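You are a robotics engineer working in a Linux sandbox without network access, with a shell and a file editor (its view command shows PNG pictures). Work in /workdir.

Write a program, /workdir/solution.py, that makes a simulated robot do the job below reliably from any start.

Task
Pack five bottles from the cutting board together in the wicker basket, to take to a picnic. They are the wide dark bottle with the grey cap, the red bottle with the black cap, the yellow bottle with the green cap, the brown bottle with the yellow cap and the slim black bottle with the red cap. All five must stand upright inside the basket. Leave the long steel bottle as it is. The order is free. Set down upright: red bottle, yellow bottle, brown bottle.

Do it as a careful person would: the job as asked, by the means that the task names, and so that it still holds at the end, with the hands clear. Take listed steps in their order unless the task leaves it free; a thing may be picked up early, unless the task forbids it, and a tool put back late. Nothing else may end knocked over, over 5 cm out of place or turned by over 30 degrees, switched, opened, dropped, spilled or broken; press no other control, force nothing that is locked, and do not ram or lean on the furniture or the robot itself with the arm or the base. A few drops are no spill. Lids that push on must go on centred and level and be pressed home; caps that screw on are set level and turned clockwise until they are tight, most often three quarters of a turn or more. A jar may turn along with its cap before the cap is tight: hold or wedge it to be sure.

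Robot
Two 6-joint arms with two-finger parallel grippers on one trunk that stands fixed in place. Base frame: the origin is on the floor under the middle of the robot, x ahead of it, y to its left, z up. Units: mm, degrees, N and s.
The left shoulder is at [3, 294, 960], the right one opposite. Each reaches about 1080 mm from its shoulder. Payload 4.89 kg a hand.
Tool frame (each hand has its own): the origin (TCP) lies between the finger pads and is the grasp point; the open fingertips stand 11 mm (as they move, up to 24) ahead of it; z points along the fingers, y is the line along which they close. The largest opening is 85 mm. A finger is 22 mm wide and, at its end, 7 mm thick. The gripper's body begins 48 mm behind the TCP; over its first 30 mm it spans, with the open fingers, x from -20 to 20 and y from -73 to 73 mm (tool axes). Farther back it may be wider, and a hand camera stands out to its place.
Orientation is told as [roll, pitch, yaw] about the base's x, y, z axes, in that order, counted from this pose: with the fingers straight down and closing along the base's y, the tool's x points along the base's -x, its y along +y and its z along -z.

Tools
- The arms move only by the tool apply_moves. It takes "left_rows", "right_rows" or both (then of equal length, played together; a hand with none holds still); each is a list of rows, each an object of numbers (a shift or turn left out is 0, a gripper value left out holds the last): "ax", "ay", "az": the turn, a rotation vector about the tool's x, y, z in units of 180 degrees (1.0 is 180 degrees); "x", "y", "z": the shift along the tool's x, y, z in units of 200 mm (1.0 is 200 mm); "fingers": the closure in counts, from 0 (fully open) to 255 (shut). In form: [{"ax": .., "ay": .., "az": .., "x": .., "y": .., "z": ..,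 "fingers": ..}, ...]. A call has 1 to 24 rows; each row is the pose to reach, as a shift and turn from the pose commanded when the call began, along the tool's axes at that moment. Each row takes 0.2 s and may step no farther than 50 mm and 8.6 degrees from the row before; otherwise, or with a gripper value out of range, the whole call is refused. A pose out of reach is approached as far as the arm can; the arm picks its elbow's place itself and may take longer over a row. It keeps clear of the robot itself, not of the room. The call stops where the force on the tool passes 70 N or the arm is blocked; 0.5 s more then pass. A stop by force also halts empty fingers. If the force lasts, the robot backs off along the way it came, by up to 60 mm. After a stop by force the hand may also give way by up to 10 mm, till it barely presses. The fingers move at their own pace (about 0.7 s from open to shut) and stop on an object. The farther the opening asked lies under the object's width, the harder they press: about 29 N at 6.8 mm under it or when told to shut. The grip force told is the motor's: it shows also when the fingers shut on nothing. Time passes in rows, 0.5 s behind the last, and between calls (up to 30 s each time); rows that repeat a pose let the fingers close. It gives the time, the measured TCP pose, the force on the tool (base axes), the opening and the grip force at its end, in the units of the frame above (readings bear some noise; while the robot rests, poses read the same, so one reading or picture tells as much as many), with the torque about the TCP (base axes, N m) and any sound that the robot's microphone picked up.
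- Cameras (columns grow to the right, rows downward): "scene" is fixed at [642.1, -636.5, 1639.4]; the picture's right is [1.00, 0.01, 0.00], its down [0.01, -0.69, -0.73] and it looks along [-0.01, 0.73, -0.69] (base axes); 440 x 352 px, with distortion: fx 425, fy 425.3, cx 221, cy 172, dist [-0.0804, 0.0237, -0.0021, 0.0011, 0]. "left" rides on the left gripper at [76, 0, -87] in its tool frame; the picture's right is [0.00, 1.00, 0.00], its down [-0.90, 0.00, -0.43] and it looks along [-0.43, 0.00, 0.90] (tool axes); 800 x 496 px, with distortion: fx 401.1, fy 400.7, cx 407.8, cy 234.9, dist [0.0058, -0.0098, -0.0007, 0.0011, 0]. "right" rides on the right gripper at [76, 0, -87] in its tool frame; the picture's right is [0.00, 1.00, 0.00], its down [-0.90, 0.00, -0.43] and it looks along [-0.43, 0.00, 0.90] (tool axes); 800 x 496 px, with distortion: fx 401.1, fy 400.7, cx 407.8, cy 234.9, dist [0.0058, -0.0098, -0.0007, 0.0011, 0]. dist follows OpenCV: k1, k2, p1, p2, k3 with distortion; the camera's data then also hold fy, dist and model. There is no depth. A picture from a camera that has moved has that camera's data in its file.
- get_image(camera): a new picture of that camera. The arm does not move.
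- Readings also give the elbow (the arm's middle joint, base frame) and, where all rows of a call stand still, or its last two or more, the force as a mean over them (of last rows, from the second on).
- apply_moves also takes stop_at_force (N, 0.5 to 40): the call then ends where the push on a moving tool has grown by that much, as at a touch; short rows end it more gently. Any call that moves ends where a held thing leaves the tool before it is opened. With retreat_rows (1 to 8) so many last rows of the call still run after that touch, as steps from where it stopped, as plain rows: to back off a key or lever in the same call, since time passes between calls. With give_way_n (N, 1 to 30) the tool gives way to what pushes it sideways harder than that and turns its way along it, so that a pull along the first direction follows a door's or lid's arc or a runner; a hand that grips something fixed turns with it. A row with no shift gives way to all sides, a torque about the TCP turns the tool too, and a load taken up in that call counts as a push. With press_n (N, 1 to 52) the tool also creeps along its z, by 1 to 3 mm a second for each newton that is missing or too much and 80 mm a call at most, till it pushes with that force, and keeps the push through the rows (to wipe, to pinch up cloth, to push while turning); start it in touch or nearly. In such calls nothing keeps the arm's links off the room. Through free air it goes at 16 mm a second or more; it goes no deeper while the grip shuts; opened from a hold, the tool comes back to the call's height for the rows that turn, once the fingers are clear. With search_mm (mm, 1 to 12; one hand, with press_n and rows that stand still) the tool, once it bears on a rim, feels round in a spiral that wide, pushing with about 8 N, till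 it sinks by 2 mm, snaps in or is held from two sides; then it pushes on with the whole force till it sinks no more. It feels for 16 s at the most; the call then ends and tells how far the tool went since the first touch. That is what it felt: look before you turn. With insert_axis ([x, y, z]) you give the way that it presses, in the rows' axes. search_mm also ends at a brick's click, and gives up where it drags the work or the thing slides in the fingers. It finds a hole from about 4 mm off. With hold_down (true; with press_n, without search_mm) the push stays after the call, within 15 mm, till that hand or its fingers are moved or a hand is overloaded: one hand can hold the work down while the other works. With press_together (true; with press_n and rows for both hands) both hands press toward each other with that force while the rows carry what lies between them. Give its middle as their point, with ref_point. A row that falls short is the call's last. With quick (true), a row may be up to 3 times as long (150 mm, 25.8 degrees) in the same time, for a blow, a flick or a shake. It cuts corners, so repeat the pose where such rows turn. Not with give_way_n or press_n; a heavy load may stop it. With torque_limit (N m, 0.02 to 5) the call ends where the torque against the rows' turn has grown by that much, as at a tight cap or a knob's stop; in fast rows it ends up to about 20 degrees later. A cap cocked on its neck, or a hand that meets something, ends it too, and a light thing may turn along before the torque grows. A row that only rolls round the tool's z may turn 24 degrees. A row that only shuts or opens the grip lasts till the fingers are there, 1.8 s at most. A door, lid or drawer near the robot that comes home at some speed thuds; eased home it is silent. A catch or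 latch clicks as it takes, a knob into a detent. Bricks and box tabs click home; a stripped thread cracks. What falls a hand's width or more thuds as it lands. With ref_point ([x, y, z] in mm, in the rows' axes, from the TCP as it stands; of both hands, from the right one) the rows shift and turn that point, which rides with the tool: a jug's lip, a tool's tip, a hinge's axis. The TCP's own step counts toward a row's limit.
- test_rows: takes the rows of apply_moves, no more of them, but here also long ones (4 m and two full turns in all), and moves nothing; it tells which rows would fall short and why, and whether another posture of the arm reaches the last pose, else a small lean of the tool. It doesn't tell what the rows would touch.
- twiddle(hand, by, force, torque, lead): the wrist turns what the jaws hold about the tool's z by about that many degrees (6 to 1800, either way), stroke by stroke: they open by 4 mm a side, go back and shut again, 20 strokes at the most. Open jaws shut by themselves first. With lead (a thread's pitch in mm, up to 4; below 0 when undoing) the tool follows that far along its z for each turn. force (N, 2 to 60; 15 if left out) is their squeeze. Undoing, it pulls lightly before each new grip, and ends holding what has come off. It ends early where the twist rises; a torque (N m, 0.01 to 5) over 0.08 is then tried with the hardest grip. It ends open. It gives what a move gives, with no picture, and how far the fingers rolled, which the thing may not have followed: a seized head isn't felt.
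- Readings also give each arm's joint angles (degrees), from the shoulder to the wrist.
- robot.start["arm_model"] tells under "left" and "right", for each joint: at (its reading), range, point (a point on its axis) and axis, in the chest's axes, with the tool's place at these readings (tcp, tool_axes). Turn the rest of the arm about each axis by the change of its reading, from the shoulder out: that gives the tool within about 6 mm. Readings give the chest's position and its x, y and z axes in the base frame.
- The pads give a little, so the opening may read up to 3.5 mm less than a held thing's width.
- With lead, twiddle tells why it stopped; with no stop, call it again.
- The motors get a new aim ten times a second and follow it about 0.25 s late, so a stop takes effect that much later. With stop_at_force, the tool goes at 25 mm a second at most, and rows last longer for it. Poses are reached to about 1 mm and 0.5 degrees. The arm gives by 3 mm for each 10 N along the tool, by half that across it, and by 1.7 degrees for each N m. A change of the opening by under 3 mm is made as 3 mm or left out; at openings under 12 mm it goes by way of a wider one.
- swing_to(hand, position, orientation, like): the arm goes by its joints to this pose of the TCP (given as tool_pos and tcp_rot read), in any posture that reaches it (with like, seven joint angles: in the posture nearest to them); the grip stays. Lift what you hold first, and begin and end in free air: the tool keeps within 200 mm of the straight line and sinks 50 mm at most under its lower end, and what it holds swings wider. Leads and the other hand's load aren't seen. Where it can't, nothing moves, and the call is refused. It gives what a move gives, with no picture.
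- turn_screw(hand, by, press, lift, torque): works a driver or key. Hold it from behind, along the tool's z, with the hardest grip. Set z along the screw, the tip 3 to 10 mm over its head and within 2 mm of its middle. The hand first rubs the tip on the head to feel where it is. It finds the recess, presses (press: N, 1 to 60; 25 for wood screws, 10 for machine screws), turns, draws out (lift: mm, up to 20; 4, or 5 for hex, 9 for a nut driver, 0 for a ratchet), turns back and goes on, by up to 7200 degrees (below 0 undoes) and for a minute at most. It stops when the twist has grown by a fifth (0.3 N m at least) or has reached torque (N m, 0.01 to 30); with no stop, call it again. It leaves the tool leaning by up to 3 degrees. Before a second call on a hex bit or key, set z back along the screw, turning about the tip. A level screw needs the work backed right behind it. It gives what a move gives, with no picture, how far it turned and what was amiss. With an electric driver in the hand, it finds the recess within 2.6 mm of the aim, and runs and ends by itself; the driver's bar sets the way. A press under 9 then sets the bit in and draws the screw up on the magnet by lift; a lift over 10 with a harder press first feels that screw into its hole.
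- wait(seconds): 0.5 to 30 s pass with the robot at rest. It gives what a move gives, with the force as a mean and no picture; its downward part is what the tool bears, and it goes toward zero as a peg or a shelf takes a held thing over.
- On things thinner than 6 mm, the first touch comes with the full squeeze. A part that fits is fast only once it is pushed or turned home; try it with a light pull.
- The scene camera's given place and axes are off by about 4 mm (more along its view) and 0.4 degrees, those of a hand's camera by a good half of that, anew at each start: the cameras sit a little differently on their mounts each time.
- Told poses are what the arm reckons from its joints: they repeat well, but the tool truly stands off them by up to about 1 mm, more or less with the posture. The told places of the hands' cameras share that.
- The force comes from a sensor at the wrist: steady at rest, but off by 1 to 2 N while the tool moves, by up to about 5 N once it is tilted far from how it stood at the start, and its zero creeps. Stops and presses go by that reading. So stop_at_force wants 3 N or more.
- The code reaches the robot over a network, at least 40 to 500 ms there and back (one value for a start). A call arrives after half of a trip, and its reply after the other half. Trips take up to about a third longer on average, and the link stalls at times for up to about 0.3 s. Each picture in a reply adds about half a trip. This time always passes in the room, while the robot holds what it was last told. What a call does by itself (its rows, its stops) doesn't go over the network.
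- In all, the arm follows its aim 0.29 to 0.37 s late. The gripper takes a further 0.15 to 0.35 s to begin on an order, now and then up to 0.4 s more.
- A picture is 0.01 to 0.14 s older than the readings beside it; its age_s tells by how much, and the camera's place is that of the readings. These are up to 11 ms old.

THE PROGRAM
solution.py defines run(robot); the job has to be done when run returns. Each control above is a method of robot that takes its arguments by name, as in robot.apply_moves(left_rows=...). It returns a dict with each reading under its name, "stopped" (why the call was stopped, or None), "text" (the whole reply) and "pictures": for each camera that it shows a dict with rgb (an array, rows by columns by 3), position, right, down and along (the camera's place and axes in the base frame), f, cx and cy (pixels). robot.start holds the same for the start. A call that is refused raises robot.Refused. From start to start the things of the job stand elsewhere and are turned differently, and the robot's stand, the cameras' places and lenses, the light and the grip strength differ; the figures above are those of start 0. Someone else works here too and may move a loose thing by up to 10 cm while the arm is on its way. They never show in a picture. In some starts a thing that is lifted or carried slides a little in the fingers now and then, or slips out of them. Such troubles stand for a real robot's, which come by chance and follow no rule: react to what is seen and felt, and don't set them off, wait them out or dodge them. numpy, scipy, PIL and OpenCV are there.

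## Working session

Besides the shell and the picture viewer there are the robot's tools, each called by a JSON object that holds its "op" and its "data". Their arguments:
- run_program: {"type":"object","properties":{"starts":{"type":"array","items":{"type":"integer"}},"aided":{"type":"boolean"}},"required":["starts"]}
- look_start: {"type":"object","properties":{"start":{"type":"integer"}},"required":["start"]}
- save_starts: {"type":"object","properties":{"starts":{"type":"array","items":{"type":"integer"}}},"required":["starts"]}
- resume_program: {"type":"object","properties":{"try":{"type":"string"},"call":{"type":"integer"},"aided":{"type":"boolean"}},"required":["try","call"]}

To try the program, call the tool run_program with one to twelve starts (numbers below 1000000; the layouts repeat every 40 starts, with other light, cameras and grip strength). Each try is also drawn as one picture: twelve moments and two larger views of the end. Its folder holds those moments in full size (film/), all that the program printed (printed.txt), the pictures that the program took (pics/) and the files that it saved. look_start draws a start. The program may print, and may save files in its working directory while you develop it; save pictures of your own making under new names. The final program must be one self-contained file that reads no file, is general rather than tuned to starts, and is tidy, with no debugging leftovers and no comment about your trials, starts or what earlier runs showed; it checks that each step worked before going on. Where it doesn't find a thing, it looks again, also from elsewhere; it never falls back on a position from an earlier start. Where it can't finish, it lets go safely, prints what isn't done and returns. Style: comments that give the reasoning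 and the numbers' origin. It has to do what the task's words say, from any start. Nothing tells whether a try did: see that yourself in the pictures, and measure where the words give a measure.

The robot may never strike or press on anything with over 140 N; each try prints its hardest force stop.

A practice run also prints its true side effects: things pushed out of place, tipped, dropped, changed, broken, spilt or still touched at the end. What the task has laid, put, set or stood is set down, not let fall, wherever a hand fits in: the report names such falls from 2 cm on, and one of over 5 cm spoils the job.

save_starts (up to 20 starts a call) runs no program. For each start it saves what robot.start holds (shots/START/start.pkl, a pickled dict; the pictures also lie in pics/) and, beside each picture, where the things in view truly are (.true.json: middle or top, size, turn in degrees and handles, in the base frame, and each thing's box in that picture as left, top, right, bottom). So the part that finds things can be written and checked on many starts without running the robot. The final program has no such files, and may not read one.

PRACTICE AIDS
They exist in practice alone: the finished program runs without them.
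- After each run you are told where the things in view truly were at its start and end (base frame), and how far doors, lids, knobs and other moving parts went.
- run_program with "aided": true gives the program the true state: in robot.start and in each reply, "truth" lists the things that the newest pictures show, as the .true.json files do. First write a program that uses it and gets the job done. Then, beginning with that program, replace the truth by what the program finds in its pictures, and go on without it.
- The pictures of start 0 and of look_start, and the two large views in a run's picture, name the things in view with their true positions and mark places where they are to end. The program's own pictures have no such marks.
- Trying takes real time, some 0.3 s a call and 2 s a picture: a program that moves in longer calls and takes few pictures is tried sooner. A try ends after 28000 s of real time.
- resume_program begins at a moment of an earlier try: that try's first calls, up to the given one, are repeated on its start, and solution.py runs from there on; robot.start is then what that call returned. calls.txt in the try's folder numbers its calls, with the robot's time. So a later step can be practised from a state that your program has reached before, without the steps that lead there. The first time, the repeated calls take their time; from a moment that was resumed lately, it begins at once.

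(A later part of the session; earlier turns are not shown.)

```bash
cd /workdir && cat src/b_vision.py
```

```text
# ======================================================================================================================
# Seeing. The shapes are known, so a thing is found by drawing its outline into the pictures at many poses and scoring,
# from 0 to 1, how well edges and colours agree. Colours only narrow the search; the edges give the place.
# ======================================================================================================================

# Each colour as ranges of (hue, saturation, value), read off the things. They are wide enough for a colour cast, and
# further ranges cover the same paint in deep shade or washed out by the light.
COLOURS = {
    "green": [((80, 150), (0.25, 1), (0.06, 1))],
    "yellow": [((38, 66), (0.5, 1), (0.15, 1)), ((42, 66), (0.26, 1), (0.95, 1))],
    "red": [((-12, 9), (0.6, 1), (0.1, 1)), ((-12, 7), (0.3, 1), (0.8, 1))],
    "brown": [((14, 31), (0.9, 1), (0.12, 1))],
    "black": [((-180, 180), (0, 1), (0, 0.16)), ((-180, 180), (0, 0.45), (0, 0.3))],
    "dull": [((-180, 180), (0, 1), (0, 0.14)), ((-180, 180), (0, 0.45), (0, 0.4)), ((-180, 180), (0, 0.15), (0, 1))],
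    "grey": [((-180, 180), (0, 0.42), (0.2, 1))],
    "violet": [((-140, -8), (0.15, 1), (0.04, 1))],
    "wood": [((14, 32), (0.6, 1), (0.1, 1))],
    "wicker": [((31, 42), (0.52, 0.88), (0.25, 1))],
}

# A clean edge scores about 0.6 to 0.8 (see View.contrast), wood grain and labels about 0.1 to 0.2; these lie between.
CAP_MATCH = 0.3  # a cap, by one picture
RIM_MATCH, RIM_GONE = 0.33, 0.25  # the basket is found above the first, and is missed below the second
FAIR_MATCH, CLEAR_MATCH = 0.5, 0.72  # a whole bottle: it is there; it is there beyond the need to try other poses
BOARD_MATCH = 0.15  # the board, of which what stands on it hides about half, and the arm maybe more


def ramp(value, zero, one):
    """0 at `zero`, 1 at `one`, straight between them and level beyond."""
    return np.clip((value - zero) / (one - zero), 0, 1)


def mean(values, weights, least=1e-6):
    """Weighted mean over the last axis. Where the weights sum to less than `least`, it fades to 0."""
    return (values * weights).sum(-1) / np.maximum(weights.sum(-1), least)


def plane(middle, half, step, z):
    """A level square grid of points."""
    x, y = np.meshgrid(*(m + np.arange(-half, half + step / 2, step) for m in middle[:2]), indexing="ij")
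    return np.stack([x, y, np.full_like(x, z)], -1)


class View:
    """A picture, to be read at points of the room. The pose and the opening are the right hand's at that moment."""

    FAR = 2000  # depth of a pixel with nothing known in it

    def __init__(self, picture, pose, opening, facing):
        axes = np.transpose([picture["right"], picture["down"], picture["along"]])
        camera = Pose(np.array(picture["position"], float), axes).in_room(facing)
        lens = np.array([[picture["f"], 0, picture["cx"]], [0, picture["fy"], picture["cy"]], [0, 0, 1.0]])
        self.position, self.matrix = camera.p, lens @ camera.R.T
        rgb = cv2.undistort(np.asarray(picture["rgb"], np.float32) / 255, lens, np.array(picture["dist"], float))
        rgb = cv2.GaussianBlur(rgb, (0, 0), 0.8)  # evens out the grain
        # In logarithms an edge is as strong in shade as in light; the offset keeps noise in the dark from counting.
        self.tones = np.log(rgb + 0.06)
        self.hsv = cv2.cvtColor(rgb, cv2.COLOR_RGB2HSV)
        self.hsv[..., 0] = (self.hsv[..., 0] + 180) % 360 - 180  # so that red is not split in two
        self.pose, self.opening, self.focal_length, self.maps = pose, opening, picture["f"], {}
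        # How far each pixel sees. The picture's border and the fingers show nothing of the room.
        self.depth = np.zeros(rgb.shape[:2], np.float32)
        self.depth[4:-4, 4:-4] = self.FAR
        for x, y, z in finger_boxes(opening):
            for side in (1, -1):
                in_front = np.maximum(z, -70)  # what lies farther back is out of the camera's sight
                corners = np.array(list(itertools.product(x, y, in_front))) * [1, side, 1]
                self.hide(pose.p + corners @ pose.R.T)

    def pixels(self, points):
        seen = (points - self.position) @ self.matrix.T
        return np.clip(seen[..., :2] / np.maximum(seen[..., 2:], 1), -3000, 3000).astype(np.float32)

    def pixel_size(self, point):
        return np.linalg.norm(point - self.position) / self.focal_length

    def read(self, image, points):
        pixels = self.pixels(points)
        values = cv2.remap(image, pixels.reshape(-1, *pixels.shape[-2:]), None, cv2.INTER_LINEAR)
        return values.reshape(*points.shape[:-1], *image.shape[2:])

    def hide(self, points):
        """Leave out the part of the picture that these points span."""
        cv2.fillConvexPoly(self.depth, cv2.convexHull(self.pixels(points)).astype(np.int32), 0)

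    def among(self, things):
        """This view, knowing that these things hide what is behind them. Discs of 6 mm close up their surfaces."""
        view = copy.copy(self)
        view.depth = np.full_like(self.depth, self.FAR)
        points = np.vstack([np.empty((0, 3)), *(thing.surface() for thing in things)])
        distances = np.linalg.norm(points - self.position, axis=1)
        order = np.argsort(-distances)
        for pixel, distance in zip(self.pixels(points[order]).astype(int).tolist(), distances[order]):
            cv2.circle(view.depth, pixel, int(6 * self.focal_length / distance), distance, -1)
        view.depth = np.minimum(view.depth, self.depth)
        return view

    def shows(self, points):
        """1 for a point in sight, else 0. A thing has to be 15 mm nearer to hide it, so that none hides itself."""
        return 1.0 * (self.read(self.depth, points) > np.linalg.norm(points - self.position, axis=-1) - 15)

    def colour(self, name):
        """An image of how much each pixel has this colour: 1 within its ranges, fading softly beyond them."""
        if name not in self.maps:
            shares = []
            for ranges in COLOURS[name]:
                low, high = np.array(ranges, np.float32).T
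                soft = np.array([5, 0.1, np.clip(0.4 * max(low[2], high[2] % 1), 0.01, 0.15)], np.float32)
                shares.append(np.clip(1 + np.minimum(self.hsv - low, high - self.hsv) / soft, 0, 1).prod(-1))
            self.maps[name] = np.max(shares, 0)
        return self.maps[name]

    def contrast(self, points, across):
        """Strength of an edge through the points. It levels off, so that one glaring spot can't outweigh an outline."""
        step = np.linalg.norm(self.read(self.tones, points + across) - self.read(self.tones, points - across), axis=-1)
        return step / (step + 0.35)


def finger_offset(view):
    """How far to the tool's -y the camera truly sits from its told place.

    The fingers are mirror images about the TCP, so half the shift between their edges is the camera's sideways error.
    That is the error that matters, since it would put one finger onto the cap.
    """
    y, z = np.meshgrid(view.opening / 2 + np.arange(-4, 13, 0.1), np.arange(-14.0, 6))
    edges = []
    for side in (1, -1):
        face = view.pose.p + np.stack([np.full_like(y, 11), side * y, z], -1) @ view.pose.R.T  # the side facing it
        edges.append(np.median(np.diff(view.read(view.tones, face).mean(-1)), 0))
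    return (np.correlate(*edges, "full").argmax() - len(edges[0]) + 1) * 0.1 / 2


# ---- The board and the basket

def strongest_place(views, colour, middle, half, z, kernels):
    """Map a colour onto a level 4 mm grid, and tell which of the patterns fits it best, where, and how well."""
    places = plane(middle, half, 4.0, z)
    evidence = sum((view.read(view.colour(colour), places) - 0.4) * view.shows(places) for view in views)
    scores = np.array([cv2.filter2D(evidence, -1, kernel.astype(np.float32), borderType=cv2.BORDER_CONSTANT)
                       for kernel in kernels])
    which, *cell = np.unravel_index(scores.argmax(), scores.shape)
    return which, places[tuple(cell)][:2], scores.max() / len(views)


def find_board(views, middle, half, yaws):
    """The board's middle, turn and score: the share of wood in a band inside its edge, less that in a band outside."""
    cells, kernels = plane([0, 0], 328, 4.0, 0), []
    for yaw in yaws:
        beyond = rounded_box(cells @ about_z(yaw), BOARD_HALF)
        # The inner band is the wider one, since things hide much of it, while any wood outside tells against a place.
        inner, outer = np.abs(beyond + 45) < 45, np.abs(beyond - 15) < 15
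        kernels.append(inner / inner.sum() - outer / outer.sum())
    which, board, score = strongest_place(views, "wood", middle, half, BOARD_Z, kernels)
    return board, yaws[which], score


def rim_match(view, poses, probe):
    """Score and share in sight of the rim at each (x, y, yaw): a wicker band, brighter than what is on either side."""
    line = np.c_[Basket(np.zeros(2), 0.0).ring(RIM_RADIUS, 90), np.zeros(90)]
    turns = Rotation.from_euler("z", -poses[:, 2:], degrees=True).as_matrix()
    points = line @ turns + np.c_[poses[:, :2], np.full(len(poses), RIM_Z)][:, None]
    across = unit(np.cross(np.roll(points, 1, 1) - np.roll(points, -1, 1), view.position - points))
    bright = view.tones[..., :2].mean(-1)  # red and green: the wicker is yellow
    edges = 0
    for side in (across, -across):
        step = (view.read(bright, points + (RIM_RADIUS - probe) * side)
                - view.read(bright, points + (RIM_RADIUS + probe) * side))
        edges = edges + np.maximum(step, 0) / (np.abs(step) + 0.3) / 2
    seen = view.shows(points)
    return mean(edges * (0.3 + 0.7 * view.read(view.colour("wicker"), points)), seen), seen.mean(-1)


def refit_basket(views, basket, trust=0.0):
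    """The basket fitted to its rim on ever finer grids, with its score and the share of the rim in sight.

    `trust` is the score it costs to stray from the given place, per square mm, so that a short stretch of rim can't
    drag the fit away. A degree counts as 6 mm, since a basket that is nudged slides rather than turns.
    """
    pose = first = np.array([*basket.middle, basket.yaw])
    grid = np.array(list(itertools.product(np.arange(-3.0, 4), repeat=3))) * [1, 1, 0.7]
    for step, probe in ((2.0, 2.5), (0.7, 1.3), (0.25, 1.3)):
        poses = pose + step * grid
        evidence = sum(np.prod(rim_match(view, poses, probe), 0) for view in views)
        pose = poses[(evidence - trust * np.square((poses - first) * [1, 1, 6]).sum(1)).argmax()]
    scores, seen = np.moveaxis([rim_match(view, pose[None], 2.5) for view in views], 0, -1)[:, 0]
    return Basket(pose[:2], pose[2]), mean(scores, seen), seen.max()


def find_basket(views, middle, half):
    """Search a square of the room for a narrow ring of wicker at the rim's height, turned any way."""
    yaws, cells = np.arange(0.0, 180, 5), plane([0, 0], 140, 4.0, 0)
    kernels = []
    for yaw in yaws:
        aside = np.abs(Basket(np.zeros(2), yaw).depth_inside(cells) + RIM_RADIUS)
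        kernels.append((aside < 5) - 0.5 * (np.abs(aside - 13) < 5))
    which, place, _ = strongest_place(views, "wicker", middle, half, RIM_Z, kernels)
    return refit_basket(views, Basket(place, yaws[which]))


# ---- Standing bottles, by their caps

class Aspect:
    """How a batch of bottles stands to a camera, each in a frame at its top: z its axis, x toward the camera."""

    def __init__(self, view, tops, axes):
        self.tops, toward = tops, view.position - tops
        side = unit(np.cross(axes, toward) + [1e-6, 0, 0])
        self.frame = np.stack([np.cross(side, axes), side, np.broadcast_to(axes, side.shape)], -2)
        self.camera = np.einsum("nij,nj->ni", self.frame, toward)[:, None]

    def place(self, points):
        """Points given in those frames, in the room frame."""
        return self.tops[:, None] + points @ self.frame


def cap_match(view, kind, aspect, probe):
    """Score and share in sight of each cap: an edge all round, probed so many mm to each side, its colour within."""
    spokes = heading(np.arange(5.0, 360, 10))
    # From above, the outline is the lower rim where the cap's wall faces the camera, and elsewhere the upper rim.
    # From below it is the other way round, and from the side it is both.
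    above = aspect.camera[..., 2]
    facing = (aspect.camera * spokes).sum(-1) > kind.cap_radius
    lower = np.where(above > 0, facing, np.where(above < -kind.cap_height, ~facing, np.arange(36) % 2 == 0))
    outline = kind.cap_radius * spokes - kind.cap_height * lower[..., None] * UP
    seen = view.shows(aspect.place(outline + 1.5 * spokes))
    fill = view.read(view.colour(kind.cap_colour), aspect.place(0.7 * outline - 0.15 * kind.cap_height * UP))
    edge = view.contrast(aspect.place(outline), probe * spokes @ aspect.frame)
    return mean(edge * (0.4 + 0.6 * fill), seen) * ramp(mean(fill, seen), 0, 0.7), seen.mean(-1)


def body_match(view, kind, aspect):
    """Whether the shoulder under each cap has the body's colour. It is above the label and shows over the rim."""
    angle, height = (a.ravel() for a in np.meshgrid(np.arange(15.0, 360, 30), np.linspace(0.58, 0.82, 4) * kind.height))
    skin = kind.radius_at(height)[:, None] * heading(angle) + (height - kind.height)[:, None] * UP
    slope = (kind.radius_at(height - 3) - kind.radius_at(height + 3)) / 6
    rays = unit(aspect.camera - skin)
    shown = np.maximum((rays * (heading(angle) + slope[:, None] * UP)).sum(-1), 0)
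    for level in (0, -kind.cap_height):  # leave out what the cap hides
        crossing = skin + rays * (level - skin[:, 2:]) / np.maximum(rays[..., 2:], 1e-3)
        shown *= np.linalg.norm(crossing[..., :2], axis=-1) > kind.cap_radius + 2
    shown *= view.shows(aspect.place(skin))
    fill = view.read(view.colour(kind.body_colour), aspect.place(skin))
    # Half of it in colour is enough, as it shines; a shoulder that is wholly hidden gets the benefit of the doubt.
    return ramp(((fill * shown).sum(-1) + 0.3) / (shown.sum(-1) + 0.6), 0.05, 0.55)


class Sighting(NamedTuple):
    bottle: Bottle
    cap: float
    body: float
    seen: float


def sight(view, bottle, reach=7.5):
    """The best place for a standing bottle within `reach` of the given one, to 0.3 mm, with its scores."""
    kind, top = bottle.kind, bottle.top
    for half, step, probe in ((reach, 1.5, 1.5), (1.5, 0.3, 0.7)):
        tops = plane(top, half, step, top[2]).reshape(-1, 3)
        scores, seen = cap_match(view, kind, Aspect(view, tops, bottle.axis), probe)
        top = tops[np.argmax(scores * ramp(seen, 0.2, 0.6))]
    aspect = Aspect(view, top[None], bottle.axis)
    score, seen = cap_match(view, kind, aspect, max(1.0, 1.8 * view.pixel_size(top)))  # blur spans about two pixels
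    return Sighting(Bottle(kind, top, bottle.axis), score[0], body_match(view, kind, aspect)[0], seen[0])


def confirm(view, bottle, others=(), reach=12):
    """The bottle as this view shows it near where it is expected; False if it isn't there; None if it is hidden."""
    ray = bottle.top + np.arange(20, 200, 8)[:, None] * unit(view.position - bottle.top)
    if any(other.distance(ray).min() < bottle.kind.cap_radius for other in others if other.kind is not bottle.kind):
        return None
    found = sight(view, bottle, reach)
    if found.cap * max(found.body, 0.7) > CAP_MATCH and found.seen > 0.6:  # where it is expected, the cap will do
        return found.bottle
    in_sight = cap_match(view, bottle.kind, Aspect(view, bottle.top[None], bottle.axis), 1.0)[1][0]
    return False if in_sight > 0.9 else None


def slide_in_hand(view, bottle):
    """How far an upright bottle has slid down between the fingers, to about 6 mm: its cap then looks smaller."""
    top = bottle.top
    for half, step, drops, probe in ((4, 1.0, np.arange(-4, 31, 1.5), 1.0), (1, 0.25, np.arange(-3, 3.1, 0.5), 0.5)):
        tops = np.vstack([plane(top, half, step, top[2] - drop).reshape(-1, 3) for drop in drops])
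        scores, seen = cap_match(view, bottle.kind, Aspect(view, tops, bottle.axis), probe)
        top = tops[np.argmax(scores * ramp(seen, 0.2, 0.5))]  # the pads cover up to half of the outline
    return bottle.top[2] - top[2]


def likely_standing(view, kind, board, basket):
    """Up to three places where one view suggests this bottle: the cap's colour with the body's near by, then edges."""
    tops = plane(board, 260, 2.5, BOARD_Z + kind.height)
    tops[basket.depth_inside(tops) > 0, 2] = BASKET_FLOOR_Z + kind.height
    cap = cv2.blur(view.read(view.colour(kind.cap_colour), tops), (7, 7))
    body = cv2.blur(view.read(view.colour(kind.body_colour), tops - 0.25 * kind.height * UP), (3, 3))
    reach = 2 * int(kind.radius / 2.5) + 3
    tops = tops[(cap > 0.5) & (cv2.dilate(body, np.ones((reach, reach))) > 0.3)]
    if not len(tops):
        return []
    aspect = Aspect(view, tops, UP)
    scores, seen = cap_match(view, kind, aspect, 1.5)
    scores *= body_match(view, kind, aspect) * (seen > 0.6)
    found = []
    while len(found) < 3 and scores.max() > 0.2:
        found.append(Bottle(kind, tops[scores.argmax()], UP))
        scores[np.linalg.norm(tops - found[-1].top, axis=1) < 14] = 0  # within a cap's radius it is the same one
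    return found


def find_standing(views, kind, board, basket):
    """The bottle, if two views show its cap at one place. A lookalike at another height shifts between views."""
    best, best_score = None, CAP_MATCH
    for guess in [guess for view in views for guess in likely_standing(view, kind, board, basket)]:
        sightings = sorted((s for s in (sight(view, guess) for view in views) if s.seen > 0.6),
                           key=lambda s: -s.cap * s.body)
        if len(sightings) > 1 and sightings[1].cap * sightings[1].body > best_score:
            best_score = sightings[1].cap * sightings[1].body
            best = Bottle(kind, np.mean([s.bottle.top for s in sightings[:2]], 0), UP)
    return best


# ---- Bottles in any pose, by their whole outline in several views

def wall_match(view, kind, aspect, probe):
    """Score and share in sight of the edges along both flanks, where the line of sight grazes the bottle."""
    heights = np.tile(np.linspace(0.06, 0.94, 12) * (kind.height - kind.cap_height), 2)
    radii = kind.radius_at(heights)
    ahead = np.minimum(radii / np.maximum(aspect.camera[..., 0], 1), 1)
    outward = np.stack([ahead, np.repeat([1, -1], 12) * np.sqrt(1 - ahead ** 2), 0 * ahead], -1)
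    points = aspect.place(radii[:, None] * outward + (heights - kind.height)[:, None] * UP)
    seen = view.shows(points) * (ahead < 0.8)  # seen end on, it has no flanks
    return mean(view.contrast(points, probe * outward @ aspect.frame), seen), seen.mean(-1)


def fill_match(view, kind, aspect):
    """Share in the body's colour, and share in sight, of the side that faces the camera."""
    angle, height = (a.ravel() for a in np.meshgrid([-55.0, -20, 20, 55], np.linspace(0.06, 0.8, 8) * kind.height))
    points = aspect.place(kind.radius_at(height)[:, None] * heading(angle) + (height - kind.height)[:, None] * UP)
    seen = view.shows(points)
    return mean(view.read(view.colour(kind.body_colour), points), seen), seen.mean(-1)


def pose_match(views, kind, tops, axes, probe):
    """Score of each pose over all views. Cap and flanks both have to fit; colour counts less, as a label covers it."""
    parts = []
    for view in views:
        aspect = Aspect(view, tops, axes)
        step = max(probe, 1.5 * view.pixel_size(tops[0]))
        parts.append([cap_match(view, kind, aspect, step), wall_match(view, kind, aspect, step),
                      fill_match(view, kind, aspect)])
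    scores, seen = np.transpose(parts, (2, 1, 3, 0))
    cap, wall, fill = mean(scores, seen, 0.3 * len(views))
    return np.sqrt(cap * (0.15 + wall)) * (0.5 + 0.5 * ramp(fill, 0, 0.5) + 0.2 * fill)


def implausibility(kind, tops, axes, basket, others):
    """Score to take off for poses that no bottle rests in: inside another thing, off the floor, or leaning on nothing.

    It comes to about 0.1 for 10 to 15 mm of such error: enough to decide between poses that look alike.
    """
    heights = np.linspace(kind.radius, kind.height - 12, 6)
    spine = tops[:, None] + (heights - kind.height)[:, None] * axes[:, None]
    gaps = np.min([(thing.distance(spine) - kind.radius_at(heights)).min(-1) for thing in (basket, *others)], 0)
    floor = np.where(basket.depth_inside(tops - kind.height * axes) > 0, BASKET_FLOOR_Z, BOARD_Z)
    lowest = Bottle(kind, tops, axes).lowest - floor
    lean = np.degrees(np.arccos(axes[:, 2]))
    unpropped = np.minimum(np.minimum(lean, np.abs(lean - 90)), np.maximum(gaps - 2, 0))
    return 0.012 * np.maximum(-gaps - 3, 0) + 0.006 * (np.minimum(np.abs(lowest), 20) + np.minimum(unpropped, 15))


def fit_pose(views, guess, basket, others, spread=1.0):
    """Refine a pose by scattering poses round the best so far, from 7 mm and 9 degrees down to a sixteenth of that."""
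    random = np.random.default_rng(0)
    # It is turned about its shoulder, the part that the pictures fix best.
    kind, pivot, axis = guess.kind, guess.top - 0.25 * guess.kind.height * guess.axis, guess.axis
    for size in spread * np.geomspace(1, 0.06, 9):
        shifts, turns = random.normal(size=(2, 200, 3)) * size * np.linspace(0, 1, 200)[:, None] ** 0.5
        axes = unit(axis + 0.16 * turns)
        pivots = pivot + 7 * shifts
        # Within 8 degrees of level and close to the floor, it lies flat on it.
        rest = basket.floor(pivot) + kind.radius
        lying = (np.abs(axes[:, 2]) < 0.14) & (pivots[:, 2] < rest + 15)
        axes[lying], pivots[lying, 2] = unit(axes[lying] * [1, 1, 0]), rest
        tops = pivots + 0.25 * kind.height * axes
        scores = pose_match(views, kind, tops, axes, 3 * size) - implausibility(kind, tops, axes, basket, others)
        best = np.argsort(-scores)[:4]
        pivot, axis = pivots[best].mean(0), unit(axes[best].mean(0))
    return Bottle(kind, pivot + 0.25 * kind.height * axis, axis), scores.max()


def best_fit(views, kind, tops, axes, promise, basket, others):
    """Of poses tabled by place and axis, score the most promising, refine six distinct ones and give the best."""
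    chosen = np.unravel_index(np.argsort(-promise, None)[:6000], promise.shape)
    tops, axes = tops[chosen], axes[chosen[1]]
    # These poses are coarse, so the edges are probed widely and overlaps count half.
    scores = pose_match(views, kind, tops, axes, 4.0) - 0.5 * implausibility(kind, tops, axes, basket, others)
    fits = []
    for _ in range(6):
        best = scores.argmax()
        fits.append(fit_pose(views, Bottle(kind, tops[best], axes[best]), basket, others))
        scores[np.linalg.norm(tops - tops[best], axis=1) + 60 * np.linalg.norm(axes - axes[best], axis=1) < 25] = -9
    return max(fits, key=lambda fit: fit[1])


def share_of(colour, views, points):
    """How much each point has this colour in the views that show it; it takes two views to count in full."""
    flat = points.reshape(len(points), -1, 3)
    shares = np.stack([view.read(view.colour(colour), flat) for view in views], -1)
    seen = np.stack([view.shows(flat) for view in views], -1)
    return mean(shares, seen, 1.5).reshape(points.shape[:-1])


def find_steel(views, board, basket, others):
    """The steel bottle, which lies on the board: a long colourless stretch, at any place and heading."""
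    views = [view.among([basket, *others]) for view in views]
    axes = heading(np.arange(0.0, 360, 10))
    middles = plane(board, 180, 7.0, BOARD_Z + STEEL.radius).reshape(-1, 1, 3)
    spines = middles[:, :, None] + np.linspace(-100, 100, 5)[:, None] * axes[:, None]
    on_board = [np.abs(middles[..., :2] + end * axes[:, :2] - board) < BOARD_HALF for end in (-90, 90)]
    promise = share_of("dull", views, spines).mean(-1) * np.all(on_board, (0, -1))
    return best_fit(views, STEEL, middles + STEEL.height / 2 * axes, axes, promise, basket, others)


def find_any_way_up(views, kind, board, basket, others):
    """A bottle that may lie or lean: cells of space in the cap's colour, with a line of the body's colour from them."""
    views = [view.among([basket, *others]) for view in views]
    step = 7.0  # under half a cap's radius
    cells = np.stack([plane(board, 280, step, z) for z in np.arange(BOARD_Z - 10, BOARD_Z + 200, step)], 2)
    vacant = np.min([thing.distance(cells) for thing in (basket, *others)], 0) > 5
    cap, body = (uniform_filter(vacant * share_of(colour, views, cells), 3)
                 for colour in (kind.cap_colour, kind.body_colour))
    caps = np.array(np.unravel_index(np.argsort(-cap * maximum_filter(body, 15), None)[:6000], cap.shape)).T
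    # 300 axes, spread evenly by the golden angle from upright to a little below level.
    rise = 1 - np.arange(300) / 260
    axes = np.sqrt(1 - rise ** 2)[:, None] * heading(137.5 * np.arange(300)) + rise[:, None] * UP
    along = np.array([0.2, 0.3, 0.45, 0.8]) * kind.height  # from the cap to places above and below the label
    spine = caps[:, None, None] - np.round(along[:, None] * axes[:, None] / step).astype(int)
    filled = np.pad(body, 25)[tuple(np.moveaxis(spine + 25, -1, 0))].mean(-1)
    tops = cells[tuple(caps.T)][:, None] + kind.cap_height / 2 * axes
    # It reaches down to the board, or at most to the counter beside it.
    lowest = Bottle(kind, tops, axes).lowest - BOARD_Z
    promise = cap[tuple(caps.T)][:, None] * (filled + 0.1) * (lowest > -26) * (1 - 0.3 * ramp(lowest, 12, 30))
    return best_fit(views, kind, tops, axes, promise, basket, others)


def find_bottles(views, board, basket, confirmed):
    """All of the five that the views show, by kind, and the steel bottle. `confirmed` holds caps already found."""
    def standing_match(bottle):
        others = [other for other in standing.values() if other and other is not bottle]
        among = [view.among([basket, *others]) for view in views]
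        return pose_match(among, bottle.kind, bottle.top[None], UP[None], 0)[0]

    # A cap at the right height does not prove that its bottle is upright, so the whole outline has to agree.
    standing = {kind: confirmed.get(kind) or find_standing(views, kind, board, basket) for kind in KINDS}
    scores = {kind: standing_match(bottle) if bottle else 0 for kind, bottle in standing.items()}
    found = {kind: basket.stand(standing[kind]) for kind in KINDS if scores[kind] > CLEAR_MATCH}
    steel = find_steel(views, board, basket, found.values())[0]

    # The rest are searched in every pose: twice over, since each one found explains what hides the others.
    for kind in 2 * sorted(KINDS, key=lambda kind: -scores[kind]):
        if kind in found:
            continue
        others = [steel, *found.values()]
        fits = [find_any_way_up(views, kind, board, basket, others)]
        if standing[kind]:
            fits.append(fit_pose([view.among([basket, *others]) for view in views], standing[kind], basket, others))
        bottle, score = max(fits, key=lambda fit: fit[1])
        # A free pose always fits a little better than the upright one, so it has to win by a margin.
        if bottle.lean > kind.tipping_lean and score > max(FAIR_MATCH, scores[kind] + 0.06):
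            found[kind] = bottle
        elif max(scores[kind], score) > FAIR_MATCH:
            found[kind] = basket.stand(standing[kind] if scores[kind] > FAIR_MATCH else bottle)

    # Where a bottle, taken as upright, would stand 7 mm or more inside another thing, one of them must be leaning.
    suspects = []
    for kind, bottle in found.items():
        others = [steel, *(other for other in found.values() if other is not bottle)]
        if not bottle.fallen and implausibility(kind, bottle.top[None], UP[None], basket, others)[0] > 0.05:
            suspects.append(find_any_way_up(views, kind, board, basket, others))
    bottle, score = max(suspects, key=lambda fit: fit[1], default=(None, 0))
    if score > FAIR_MATCH and bottle.fallen:
        found[bottle.kind] = bottle
    return found, steel
```

```bash
cd /workdir && cat src/d_hand.py
```

```text
# ======================================================================================================================
# Moving
# ======================================================================================================================

ROW_TIME, ROW_TURN, ROWS_PER_CALL = 0.2, 8.0, 24  # from apply_moves, whose limit is 8.6 degrees a row
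FREE_SPEED = 200.0  # mm/s: 40 mm a row, of the 50 allowed
CARRY_SPEED = 75.0  # slow enough that a bottle hanging by its cap does not swing
FEEL_SPEED = 25.0  # the most that stop_at_force allows
TOUCH_SPEED = 7.5  # a stop comes 0.3 s late: that is 2 mm, which the arm's give turns into some 7 N


class Hand:
    """One hand, moved by poses in the room frame. It keeps the readings of the last reply."""

    def __init__(self, robot, side):
        self.robot, self.side = robot, side
        self.facing = 0.0  # heading of the room frame's x axis; until it is known, the base frame serves
        self.note(robot.start)

    def note(self, reply):
        turn = Rotation.from_euler("xyz", reply[f"{self.side}_tcp_rot"], degrees=True).as_matrix()
        self.pose = Pose(np.array(reply[f"{self.side}_tool_pos"]), turn @ FINGERS_DOWN).in_room(self.facing)
        self.width = reply[f"{self.side}_width"]
        self.stopped = reply.get("stopped")

    def play(self, poses, opening=None, **options):
        """One call with a row for each pose, in the rows' units: 200 mm, 180 degrees, 255 counts."""
        rows = []
        for pose in poses:
            shift, turn = (pose.p - self.pose.p) @ self.pose.R / 200, turn_between(self.pose, pose) / 180
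            rows.append(dict(zip(("x", "y", "z", "ax", "ay", "az"), map(float, [*shift, *turn]))))
            if opening is not None:
                rows[-1]["fingers"] = round(255 * (1 - opening / FULL_OPENING))
        self.note(self.robot.apply_moves(**{f"{self.side}_rows": rows}, **options))

    def is_at(self, pose, mm, degrees):
        return np.linalg.norm(pose.p - self.pose.p) < mm and np.linalg.norm(turn_between(self.pose, pose)) < degrees

    def move(self, goal, speed=FREE_SPEED, opening=None, **options):
        """Go straight to the goal, in as many calls as it takes. False if the arm was stopped or fell short."""
        while True:
            steps = max(np.linalg.norm(goal.p - self.pose.p) / (speed * ROW_TIME),
                        np.linalg.norm(turn_between(self.pose, goal)) / (ROW_TURN * np.sqrt(speed / FREE_SPEED)))
            # Free moves start and end gently, and so peak at 1.5 times their mean speed; feeling ones go evenly.
            eased = "stop_at_force" not in options
            rows = int(steps * (1.5 if eased else 1)) + 1
            calls = rows // (ROWS_PER_CALL - 1) + 1
            shares = np.linspace(0, 1, rows // calls + 2)[1:]
            if eased:
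                shares = np.append(shares * shares * (3 - 2 * shares), 1)
            poses = [Pose(p, R) for p, R in zip(*blend(self.pose, goal, shares / calls))]
            self.play(poses, opening, **options)
            if self.stopped or not self.is_at(poses[-1], 8, 4):  # eight times the arm's usual error
                return False
            if calls == 1:
                return True

    def settle(self, goal):
        """Make up for a small error before a close fit, unless it is less than the arm can correct."""
        if not self.is_at(goal, 0.6, 0.3):
            self.move(goal, CARRY_SPEED)

    def grip(self, opening):
        """Move the fingers alone; such a row lasts until they are there."""
        self.play([self.pose], opening)

    def view(self, camera):
        return View(self.robot.get_image(camera=camera)["pictures"][camera], self.pose, self.width, self.facing)
```

```bash
cd /workdir && cat src/e_job.py
```

```text
# ======================================================================================================================
# The job
# ======================================================================================================================

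PARKED = Pose(np.array([300.0, 230.0, 1300.0]), FINGERS_DOWN)  # the left hand, in the base frame: near the trunk
# Poses to look from, as (x, y, z, azimuth, tilt), with x and y counted from the board's middle. They are over 200 mm
# above the caps, where the whole board fits into the picture, and lie far enough apart that what one bottle hides from
# one of them shows from another. The last two stand in for any that lie too close over the shoulder.
LOOKOUTS = [(-190, -180, 1390, 50, 47), (-110, -250, 1390, 70, 48), (-250, -140, 1390, 35, 48),
            (-140, -60, 1360, 50, 35), (-10, -260, 1390, 95, 48), (-40, -110, 1360, 85, 34)]
ROUNDS = 50  # six do the job when nothing goes wrong
TRIES = 7  # so often the same thing may go wrong before it is given up


class Setback(Exception):
    """The round has to be given up; the text says why."""


def lookouts(middle):
    """The first four of them that the arm reaches."""
    poses = [Pose(row[:3] + [*middle, 0], hand_axes(*row[3:])) for row in np.array(LOOKOUTS, float)]
    return [pose for pose in poses if reachable(pose, 3)][:4]


class Job:
    """What is known of the room, and the steps that change it."""

    def __init__(self, robot):
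        self.robot, self.hand = robot, Hand(robot, "right")
        self.offsets = []  # finger_offset() of every picture
        self.views = []  # of the last survey
        self.board = self.basket = self.steel = None
        self.room, self.bottles = [], {}  # the bottles by kind, without the one in the hand
        self.held = self.taken_at = None  # that one in the tool frame, and the hand's pose when it took it
        self.set_down = set()  # kinds that stand as the hand left them, and did not fall there
        self.tried_grips, self.setbacks = [], []

    def others(self, kind):
        return [bottle for bottle in self.bottles.values() if bottle.kind is not kind]

    def obstacles(self, *but):
        things = [*self.room, self.basket, self.steel, *self.bottles.values()]
        return [thing for thing in things if thing and thing not in but]

    def packed(self):
        """The bottles that stand in the basket."""
        return [bottle for bottle in self.bottles.values() if self.basket.holds(bottle) and not bottle.fallen]

    def finished(self):
        """The kinds that stand in the basket and were set down there."""
        return [bottle.kind for bottle in self.packed() if bottle.kind in self.set_down]

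    # ---- Going places

    def follow(self, route, speed, opening=None, but_last=False, after_each=lambda: None):
        """Go along a route leg by leg, checking after each that the hand got there and still has its bottle."""
        if route is None:
            raise Setback("there is no free way")
        for pose in route.poses[:-1] if but_last else route.poses:
            arrived = self.hand.move(pose, speed, opening)
            self.check_hold()
            if not arrived:
                raise Setback("the arm was stopped on its way")
            after_each()

    def way_to(self, goal):
        return free_route(self.hand.pose, goal, FULL_OPENING, self.obstacles())

    def travel(self, goal, opening=FULL_OPENING):
        self.follow(self.way_to(goal), FREE_SPEED, opening)

    def carry(self, goal, **options):
        route = carry_route(self.hand.pose, goal, self.held, self.board, self.basket, self.obstacles())
        self.follow(route, CARRY_SPEED, **options)

    def rise(self, height):
        """Straight up, by that height or as much of it as the arm reaches."""
        rises = [rise for rise in range(0, height + 1, 5) if reachable(self.hand.pose.shifted(rise * UP), -3)]
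        self.hand.move(self.hand.pose.shifted(max(rises, default=0) * UP), CARRY_SPEED)

    # ---- Looking and checking

    def look(self):
        """A new view, with the camera's place corrected by what all pictures so far show of the fingers."""
        view = self.hand.view("right")
        self.offsets.append(finger_offset(view))
        view.position -= np.median(self.offsets) * self.hand.pose.R[:, 1]
        return view

    def set_room(self, board, turn):
        """Turn the room frame square to the board, which tells where the rest of the kitchen is."""
        self.hand.facing += turn
        self.hand.pose = self.hand.pose.in_room(turn)
        self.board = Pose(np.append(board, BOARD_Z), FINGERS_DOWN).in_room(turn).p[:2]
        self.room = room_blocks(self.board)

    def find_room(self):
        """Find the board from afar, to about 35 mm and 4 degrees: enough for a first way to a lookout.

        Until then the only way known to be free is straight up. That takes the arm out of the scene camera's sight,
        should it hide the board, and lets the hand camera see farther.
        """
        for cameras in [["scene"]] + 3 * [["scene", "right"]]:
            views = list(map(self.hand.view, cameras))
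            # Cupboards and carpet have the board's colour, but nothing else within reach looks like the basket on it.
            basket, rim_score, _ = find_basket(views, SHOULDER[:2] + [500, 100], 800)
            board, yaw, score = find_board(views, basket.middle, 500, np.arange(90.0))
            if rim_score > RIM_GONE and score > BOARD_MATCH:
                bearing = np.degrees(np.arctan2(board[1], board[0]))
                return self.set_room(board, bearing + (yaw - bearing + 45) % 90 - 45)  # its front faces the robot
            self.rise(70)
        raise Setback("the cutting board with the basket is not to be seen")

    def measure_board(self):
        """Find it again from above: the grips beside the fridge need its side to about 5 mm and a degree."""
        views = []
        for pose in lookouts(self.board):
            self.travel(pose)
            views.append(self.look())
            board, turn, score = find_board(views, self.board, 320, np.arange(-8.0, 9))
            if score > BOARD_MATCH:
                return self.set_room(board, turn)
        raise Setback("the cutting board is not within the right hand's reach")

    def survey(self):
        """Find the basket and the bottles.

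        While all goes well, it is enough to see each cap where it is expected. At first, at the end, and once anything
        has gone wrong, all lookouts are used and every bottle's whole pose is checked.
        """
        thorough = self.setbacks or len(self.finished()) == len(KINDS)
        self.views, confirmed, basket = [], {}, None
        # After each setback the lookouts shift by 30 mm in a new direction (the golden angle never repeats).
        aside = 30 * heading(137.5 * len(self.setbacks))[:2] * bool(self.setbacks)
        for pose in lookouts(self.board + aside):
            self.travel(pose)
            self.views.append(self.look())
            fit, score, seen = find_basket(self.views, self.board, 360)
            if score > RIM_MATCH and seen > 0.6:  # over half of the rim fixes its length, width and turn
                basket = fit
            for kind, bottle in self.bottles.items():
                if not bottle.fallen and not confirmed.get(kind):
                    confirmed[kind] = confirm(self.views[-1], bottle, self.others(kind))
            if basket and not thorough and all(map(confirmed.get, KINDS)):
                self.basket, self.bottles = basket, {kind: basket.stand(confirmed[kind]) for kind in KINDS}
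                return
        if not basket:
            raise Setback("the basket is not to be seen")
        self.bottles, steel = find_bottles(self.views, self.board, basket, confirmed)
        self.basket, self.steel = basket, Block.around(steel, 10)  # it mirrors the room, so its outline is less sure
        self.set_down -= {kind for kind, bottle in self.bottles.items() if bottle.fallen}

    def sight_again(self, view, bottle, reach):
        """Like confirm(), also for a fallen bottle, whose pose takes the survey's views besides the close one."""
        others = self.others(bottle.kind)
        if not bottle.fallen:
            return confirm(view, bottle, others, reach)
        views = [seen.among([self.basket, *others]) for seen in (view, *self.views)]
        # The close view counts three times, as it is about three times as fine.
        fit, score = fit_pose([*views, views[0], views[0]], bottle, self.basket, others, reach / 16)
        return score > FAIR_MATCH - 0.1 and fit

    def check_basket(self, view):
        """The basket as a close view shows it. With under a seventh of the rim in sight, the view proves nothing."""
        # With this trust, a shift of 5 mm has to raise the score by 0.05.
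        basket, score, seen = refit_basket([view.among(self.bottles.values())], self.basket, trust=0.002)
        if score < RIM_GONE and seen > 0.15:
            raise Setback("the basket is no longer where it was")
        return basket

    def check_hold(self):
        """The fingers close in when a bottle is gone; 8 mm is over twice what the pads give."""
        if self.held and (self.hand.width < held_width(self.held) - 8 or "left the tool" in str(self.hand.stopped)):
            lost, self.held = self.hand.pose.carry(self.held), None
            self.bottles[lost.kind] = self.basket.stand(lost)  # a place to keep off until the survey has found it
            raise Setback(f"the {lost.kind.name} slipped out of the fingers")

    def check_slide(self):
        """A bottle that has used up half its grip is taken afresh rather than over the others.

        Once for each bottle is enough: the carrying heights allow for any slide. Over the basket, down is the best way.
        """
        bottle = self.hand.pose.carry(self.held)
        why = f"the {bottle.kind.name} has slid to the fingertips"
        if why not in self.setbacks and not self.basket.holds(bottle):
            if slide_in_hand(self.look(), bottle) > MOST_SLIDE / 2:
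                raise Setback(why)

    # ---- Choosing the next move

    def hover_over(self, bottle, grip):
        """A pose to look at the bottle from before the grip, or None: drawn back, if possible over all the caps."""
        grasp = grip.on(bottle)
        height = max(other.top[2] for other in self.bottles.values()) + 35  # the fingertips lead the TCP by up to 24
        home = unit((SHOULDER - grasp.p) * [1, 1, 0])
        backs = [grasp.shifted(nearer * home - back * grasp.R[:, 2])
                 for nearer in (0, 30, 60) for back in range(60, 200, 20)]
        hovers = stack([back.shifted(max(height - back.p[2], 0) * UP) for back in backs[:7]] + backs)
        room = clearances(hovers, hand_points(grip.opening(bottle.kind)), self.obstacles()).min(-1)
        good = np.flatnonzero(reachable(hovers, 3) & (room > 12))  # the lesser margin of free_route()
        return hovers.at(good[0]) if len(good) else None

    def way_down(self, hover, bottle, grip):
        return free_route(hover, grip.on(bottle), grip.opening(bottle.kind), self.obstacles())

    def rehearse(self, bottle, grip, axes, xy, level):
        """Try a whole move on the model. Gives the route of the carrying, or None if any part has no free way."""
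        grasp = grip.on(bottle)
        held = grasp.relative(bottle)
        hover = self.hover_over(bottle, grip)
        return (hover and self.way_down(hover, bottle, grip) and self.way_to(hover) and carry_route(
            grasp, holding(held, axes, xy, BOARD_Z + level), held, self.board, self.basket, self.obstacles(bottle)))

    def tries(self, plan):
        """How often this grip was tried. Each try adds to its cost, so that one which fails gives way to another."""
        return self.tried_grips.count(plan.pick.label(plan.bottle.kind))

    def choose_step(self, waiting):
        """The best step that can be carried out, or None. Rehearsing takes time, so it is kept to the cheapest few."""
        packed = [bottle for bottle in self.packed() if bottle not in waiting]
        steps = possible_steps(waiting, packed, self.board, self.basket, self.obstacles(*waiting))
        best, least, rehearsed = None, np.inf, []
        for step in sorted(steps, key=lambda step: step.cost):
            if step.cost > least - 0.02 or best and len(rehearsed) > 14:
                break
            kind = step.bottle.kind
            if rehearsed.count(step.pick.label(kind)) < 2:
                rehearsed.append(step.pick.label(kind))
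                place = self.basket.world(step.places[kind])
                route = self.rehearse(step.bottle, step.pick, step.drop.axes, place, OVER_RIM)
                # The route's true cost takes the place of the estimate.
                cost = step.cost - step.way_in + HARM_WEIGHT * route.cost + 0.03 * self.tries(step) if route else np.inf
                if cost < least:
                    best, least = step, cost
        return best

    def choose_rescue(self, bottles, most=np.inf):
        """The best rescue under that cost for the first of these bottles that has one, or None."""
        for bottle in bottles:
            plans = possible_rescues(bottle, self.board, self.basket, self.obstacles(bottle))
            plans = [plan for plan in plans if plan.cost < most]
            rehearsed = []
            for plan in sorted(plans, key=lambda plan: plan.cost + 0.3 * self.tries(plan)):
                if rehearsed.count(plan.pick.label(bottle.kind)) < 3 and len(rehearsed) < 40:
                    rehearsed.append(plan.pick.label(bottle.kind))
                    if self.rehearse(bottle, plan.pick, plan.drop.on(plan.target).R, plan.target.middle, LOW):
                        return plan
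        return None

    def next_to_pack(self):
        """The bottles from which the next step may choose."""
        packed = self.packed()
        # One that fell into the basket and stands is taken up again and set down in its proper place.
        loose = [bottle for bottle in packed if bottle.kind not in self.set_down]
        if loose:
            return loose[:1]
        # If the packed ones leave the rest less room than the pictures' error, the one most in the way is moved.
        if packed and best_gap(packed, self.basket) < 2:
            return [max(packed, key=lambda bottle: best_gap([b for b in packed if b is not bottle], self.basket))]
        return [bottle for bottle in self.bottles.values() if bottle not in packed and not bottle.fallen]

    # ---- Handling a bottle

    def pick(self, bottle, grip):
        """Take hold of a bottle. Things may be moved while the arm is on its way, so it looks twice more."""
        kind, opening = bottle.kind, grip.opening(bottle.kind)
        self.tried_grips.append(grip.label(kind))
        self.travel(self.hover_over(bottle, grip), opening)
        view = self.look()
        self.check_basket(view)
        for other in self.others(kind):
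            # The neighbours that the hand comes near: its half width and a bottle's diameter.
            if np.linalg.norm(other.top - bottle.top) < 130 and not (other.fallen or self.basket.holds(other)):
                if self.sight_again(view, other, 12) is False:
                    raise Setback(f"the {other.kind.name} is no longer where it was")
        bottle = self.sight_again(view, bottle, 12)
        if not bottle:
            raise Setback(f"the {kind.name} is no longer where it was")
        self.bottles[kind] = bottle

        # The last leg goes by feel; 8 N is well over the force sensor's error while moving.
        self.follow(self.way_down(self.hand.pose, bottle, grip), CARRY_SPEED, but_last=True)
        last_stop = self.hand.pose
        arrived = self.hand.move(grip.on(bottle), FEEL_SPEED, stop_at_force=8)
        seen = arrived and (bottle if bottle.fallen else confirm(self.look(), bottle, reach=6))
        if seen is not False:  # None only means that the fingers hide it
            bottle = seen or bottle
            self.hand.settle(grip.on(bottle))
            self.hand.grip(0)
            if -4.5 < self.hand.width - grip.width(kind) < 2.5:  # the pads give by up to 3.5 mm
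                self.held, self.taken_at = self.hand.pose.relative(bottle), self.hand.pose
                self.held.top[1] = 0  # the jaws have centred it
                self.set_down.discard(kind)
                del self.bottles[kind]
                return
            self.hand.grip(opening)
        self.hand.move(last_stop, CARRY_SPEED)
        raise Setback(f"the {kind.name} was not between the fingers")

    def lower(self, goal):
        """Lower the held bottle straight down by feel. True if it has come to rest on the floor that the goal expects.

        A touch at the expected height is that floor. One elsewhere has to come twice at the same height, since a brush
        against the wall or a neighbour gives way; it is still the floor if a slide in the fingers accounts for it.
        """
        self.hand.settle(Pose(np.array([*goal.p[:2], self.hand.pose.p[2]]), goal.R))
        last_touch = 0.0
        for _ in range(6):
            # The forces are just over the sensor's error. The slow part, from 22 mm over to 10 under, fills one call.
            if self.hand.pose.p[2] > goal.p[2] + 25:
                self.hand.move(goal.shifted(22 * UP), FEEL_SPEED, stop_at_force=5)
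            else:
                self.hand.move(goal.shifted(-10 * UP), TOUCH_SPEED, stop_at_force=4)
            self.check_hold()
            if self.hand.stopped:
                touch = self.hand.pose.p[2] - goal.p[2]
                if abs(touch - last_touch) < 2:
                    return touch < MOST_SLIDE + 5
                last_touch = touch
        return False

    def let_go(self):
        """Open no wider than needed, and rise until the fingertips are over the tallest cap."""
        bottle = self.hand.pose.carry(self.held)
        self.hand.grip(min(held_width(self.held) + TIGHT, FULL_OPENING))
        self.held, self.bottles[bottle.kind] = None, bottle if bottle.fallen else self.basket.stand(bottle)
        self.set_down.add(bottle.kind)
        self.rise(85)

    def put_back(self):
        """Set the held bottle down where it came from, or, with no way back there, where it is."""
        with suppress(Setback):
            self.carry(self.taken_at.shifted(LOW * UP))
        with suppress(Setback):
            if self.held:
                middle = self.hand.pose.carry(self.held).middle
                self.lower(holding(self.held, self.hand.pose.R, middle, self.basket.floor(middle)))
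                self.let_go()

    def follow_basket(self, basket):
        """Take a new place for the basket; the bottles in it go along."""
        for bottle in self.packed():
            place = basket.world(self.basket.local(bottle.top))
            self.bottles[bottle.kind] = Bottle.standing(bottle.kind, place, BASKET_FLOOR_Z)
        self.basket = basket

    def pack(self, step):
        """Put one bottle into the basket. If it catches on something, lift it, look again and correct the aim."""
        kind, places, axes = step.bottle.kind, step.places, step.drop.axes
        self.pick(step.bottle, step.pick)
        for _ in range(4):
            above = holding(self.held, axes, self.basket.world(places[kind]), BOARD_Z + OVER_RIM)
            self.carry(above, after_each=self.check_slide)
            # From here the rim and the packed caps are seen at half the survey's distance, and so twice as well.
            view = self.look()
            view.hide(self.hand.pose.carry(self.held).surface())
            self.follow_basket(self.check_basket(view))
            for bottle in self.packed():
                self.bottles[bottle.kind] = self.sight_again(view, bottle, 4.5) or bottle
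            _, places = widen_gaps(places, {b.kind: self.basket.local(b.top) for b in self.packed()})
            if self.lower(holding(self.held, axes, self.basket.world(places[kind]), BASKET_FLOOR_Z)):
                return self.let_go()
        raise Setback(f"the {kind.name} does not go down to the basket's floor")

    def rescue(self, plan):
        """Move a bottle to the pose on the board that the plan names."""
        self.pick(plan.bottle, plan.pick)
        goal = holding(self.held, plan.drop.on(plan.target).R, plan.target.middle, BOARD_Z)
        self.carry(goal.shifted(LOW * UP))
        if not self.lower(goal):
            raise Setback(f"the {plan.bottle.kind.name} does not go down to the board")
        self.let_go()

    def clear_basket(self, fallen):
        """Take out a bottle that has fallen over in the basket, or, if that would help, first a neighbour of it."""
        plan, emptied = self.choose_rescue(fallen), copy.copy(self)
        emptied.bottles = {kind: bottle for kind, bottle in self.bottles.items() if bottle not in self.packed()}
        if not plan and emptied.choose_rescue(fallen):
            plan = self.choose_rescue(sorted(self.packed(), key=lambda bottle: bottle.distance(fallen[0].middle)))
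        if not plan:
            raise Setback(f"the {fallen[0].kind.name} has fallen over in the basket, out of the fingers' reach")
        self.rescue(plan)

    # ---- The rounds

    def advance(self):
        """Make one move. A fallen bottle that is hard to get at waits until the others are packed out of its way."""
        fallen = [bottle for bottle in self.bottles.values() if bottle.fallen]
        if any(map(self.basket.holds, fallen)):
            self.clear_basket(list(filter(self.basket.holds, fallen)))
        elif plan := self.choose_rescue(fallen, most=1.5):  # at most about two moves with room to spare
            self.rescue(plan)
        elif step := self.choose_step(self.next_to_pack()):
            self.pack(step)
        elif plan := self.choose_rescue(fallen):
            self.rescue(plan)
        else:
            raise Setback("no bottle is in sight that can be taken without touching something")

    def work(self):
        """Survey and move until a survey shows the job done. Every round ends with the hand empty and raised."""
        Hand(self.robot, "left").move(PARKED)
        self.find_room()
        self.measure_board()
        for _ in range(ROUNDS):
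            try:
                self.survey()
                if len(self.finished()) == len(KINDS):
                    return
                self.advance()
            except (Setback, self.robot.Refused) as why:
                if self.held:
                    self.put_back()
                self.rise(60)
                self.setbacks.append(str(why))
                if self.setbacks.count(str(why)) == TRIES:
                    raise
                print(f"Looking again: {why}.")


def run(robot):
    job = Job(robot)
    try:
        job.work()
    except (Setback, robot.Refused) as why:
        print(f"Stopping: {why}.")
    missing = [kind.name for kind in KINDS if kind not in job.finished()]
    print("Not packed: " + ", ".join(missing) + "." if missing else "All five bottles stand in the basket.")
```

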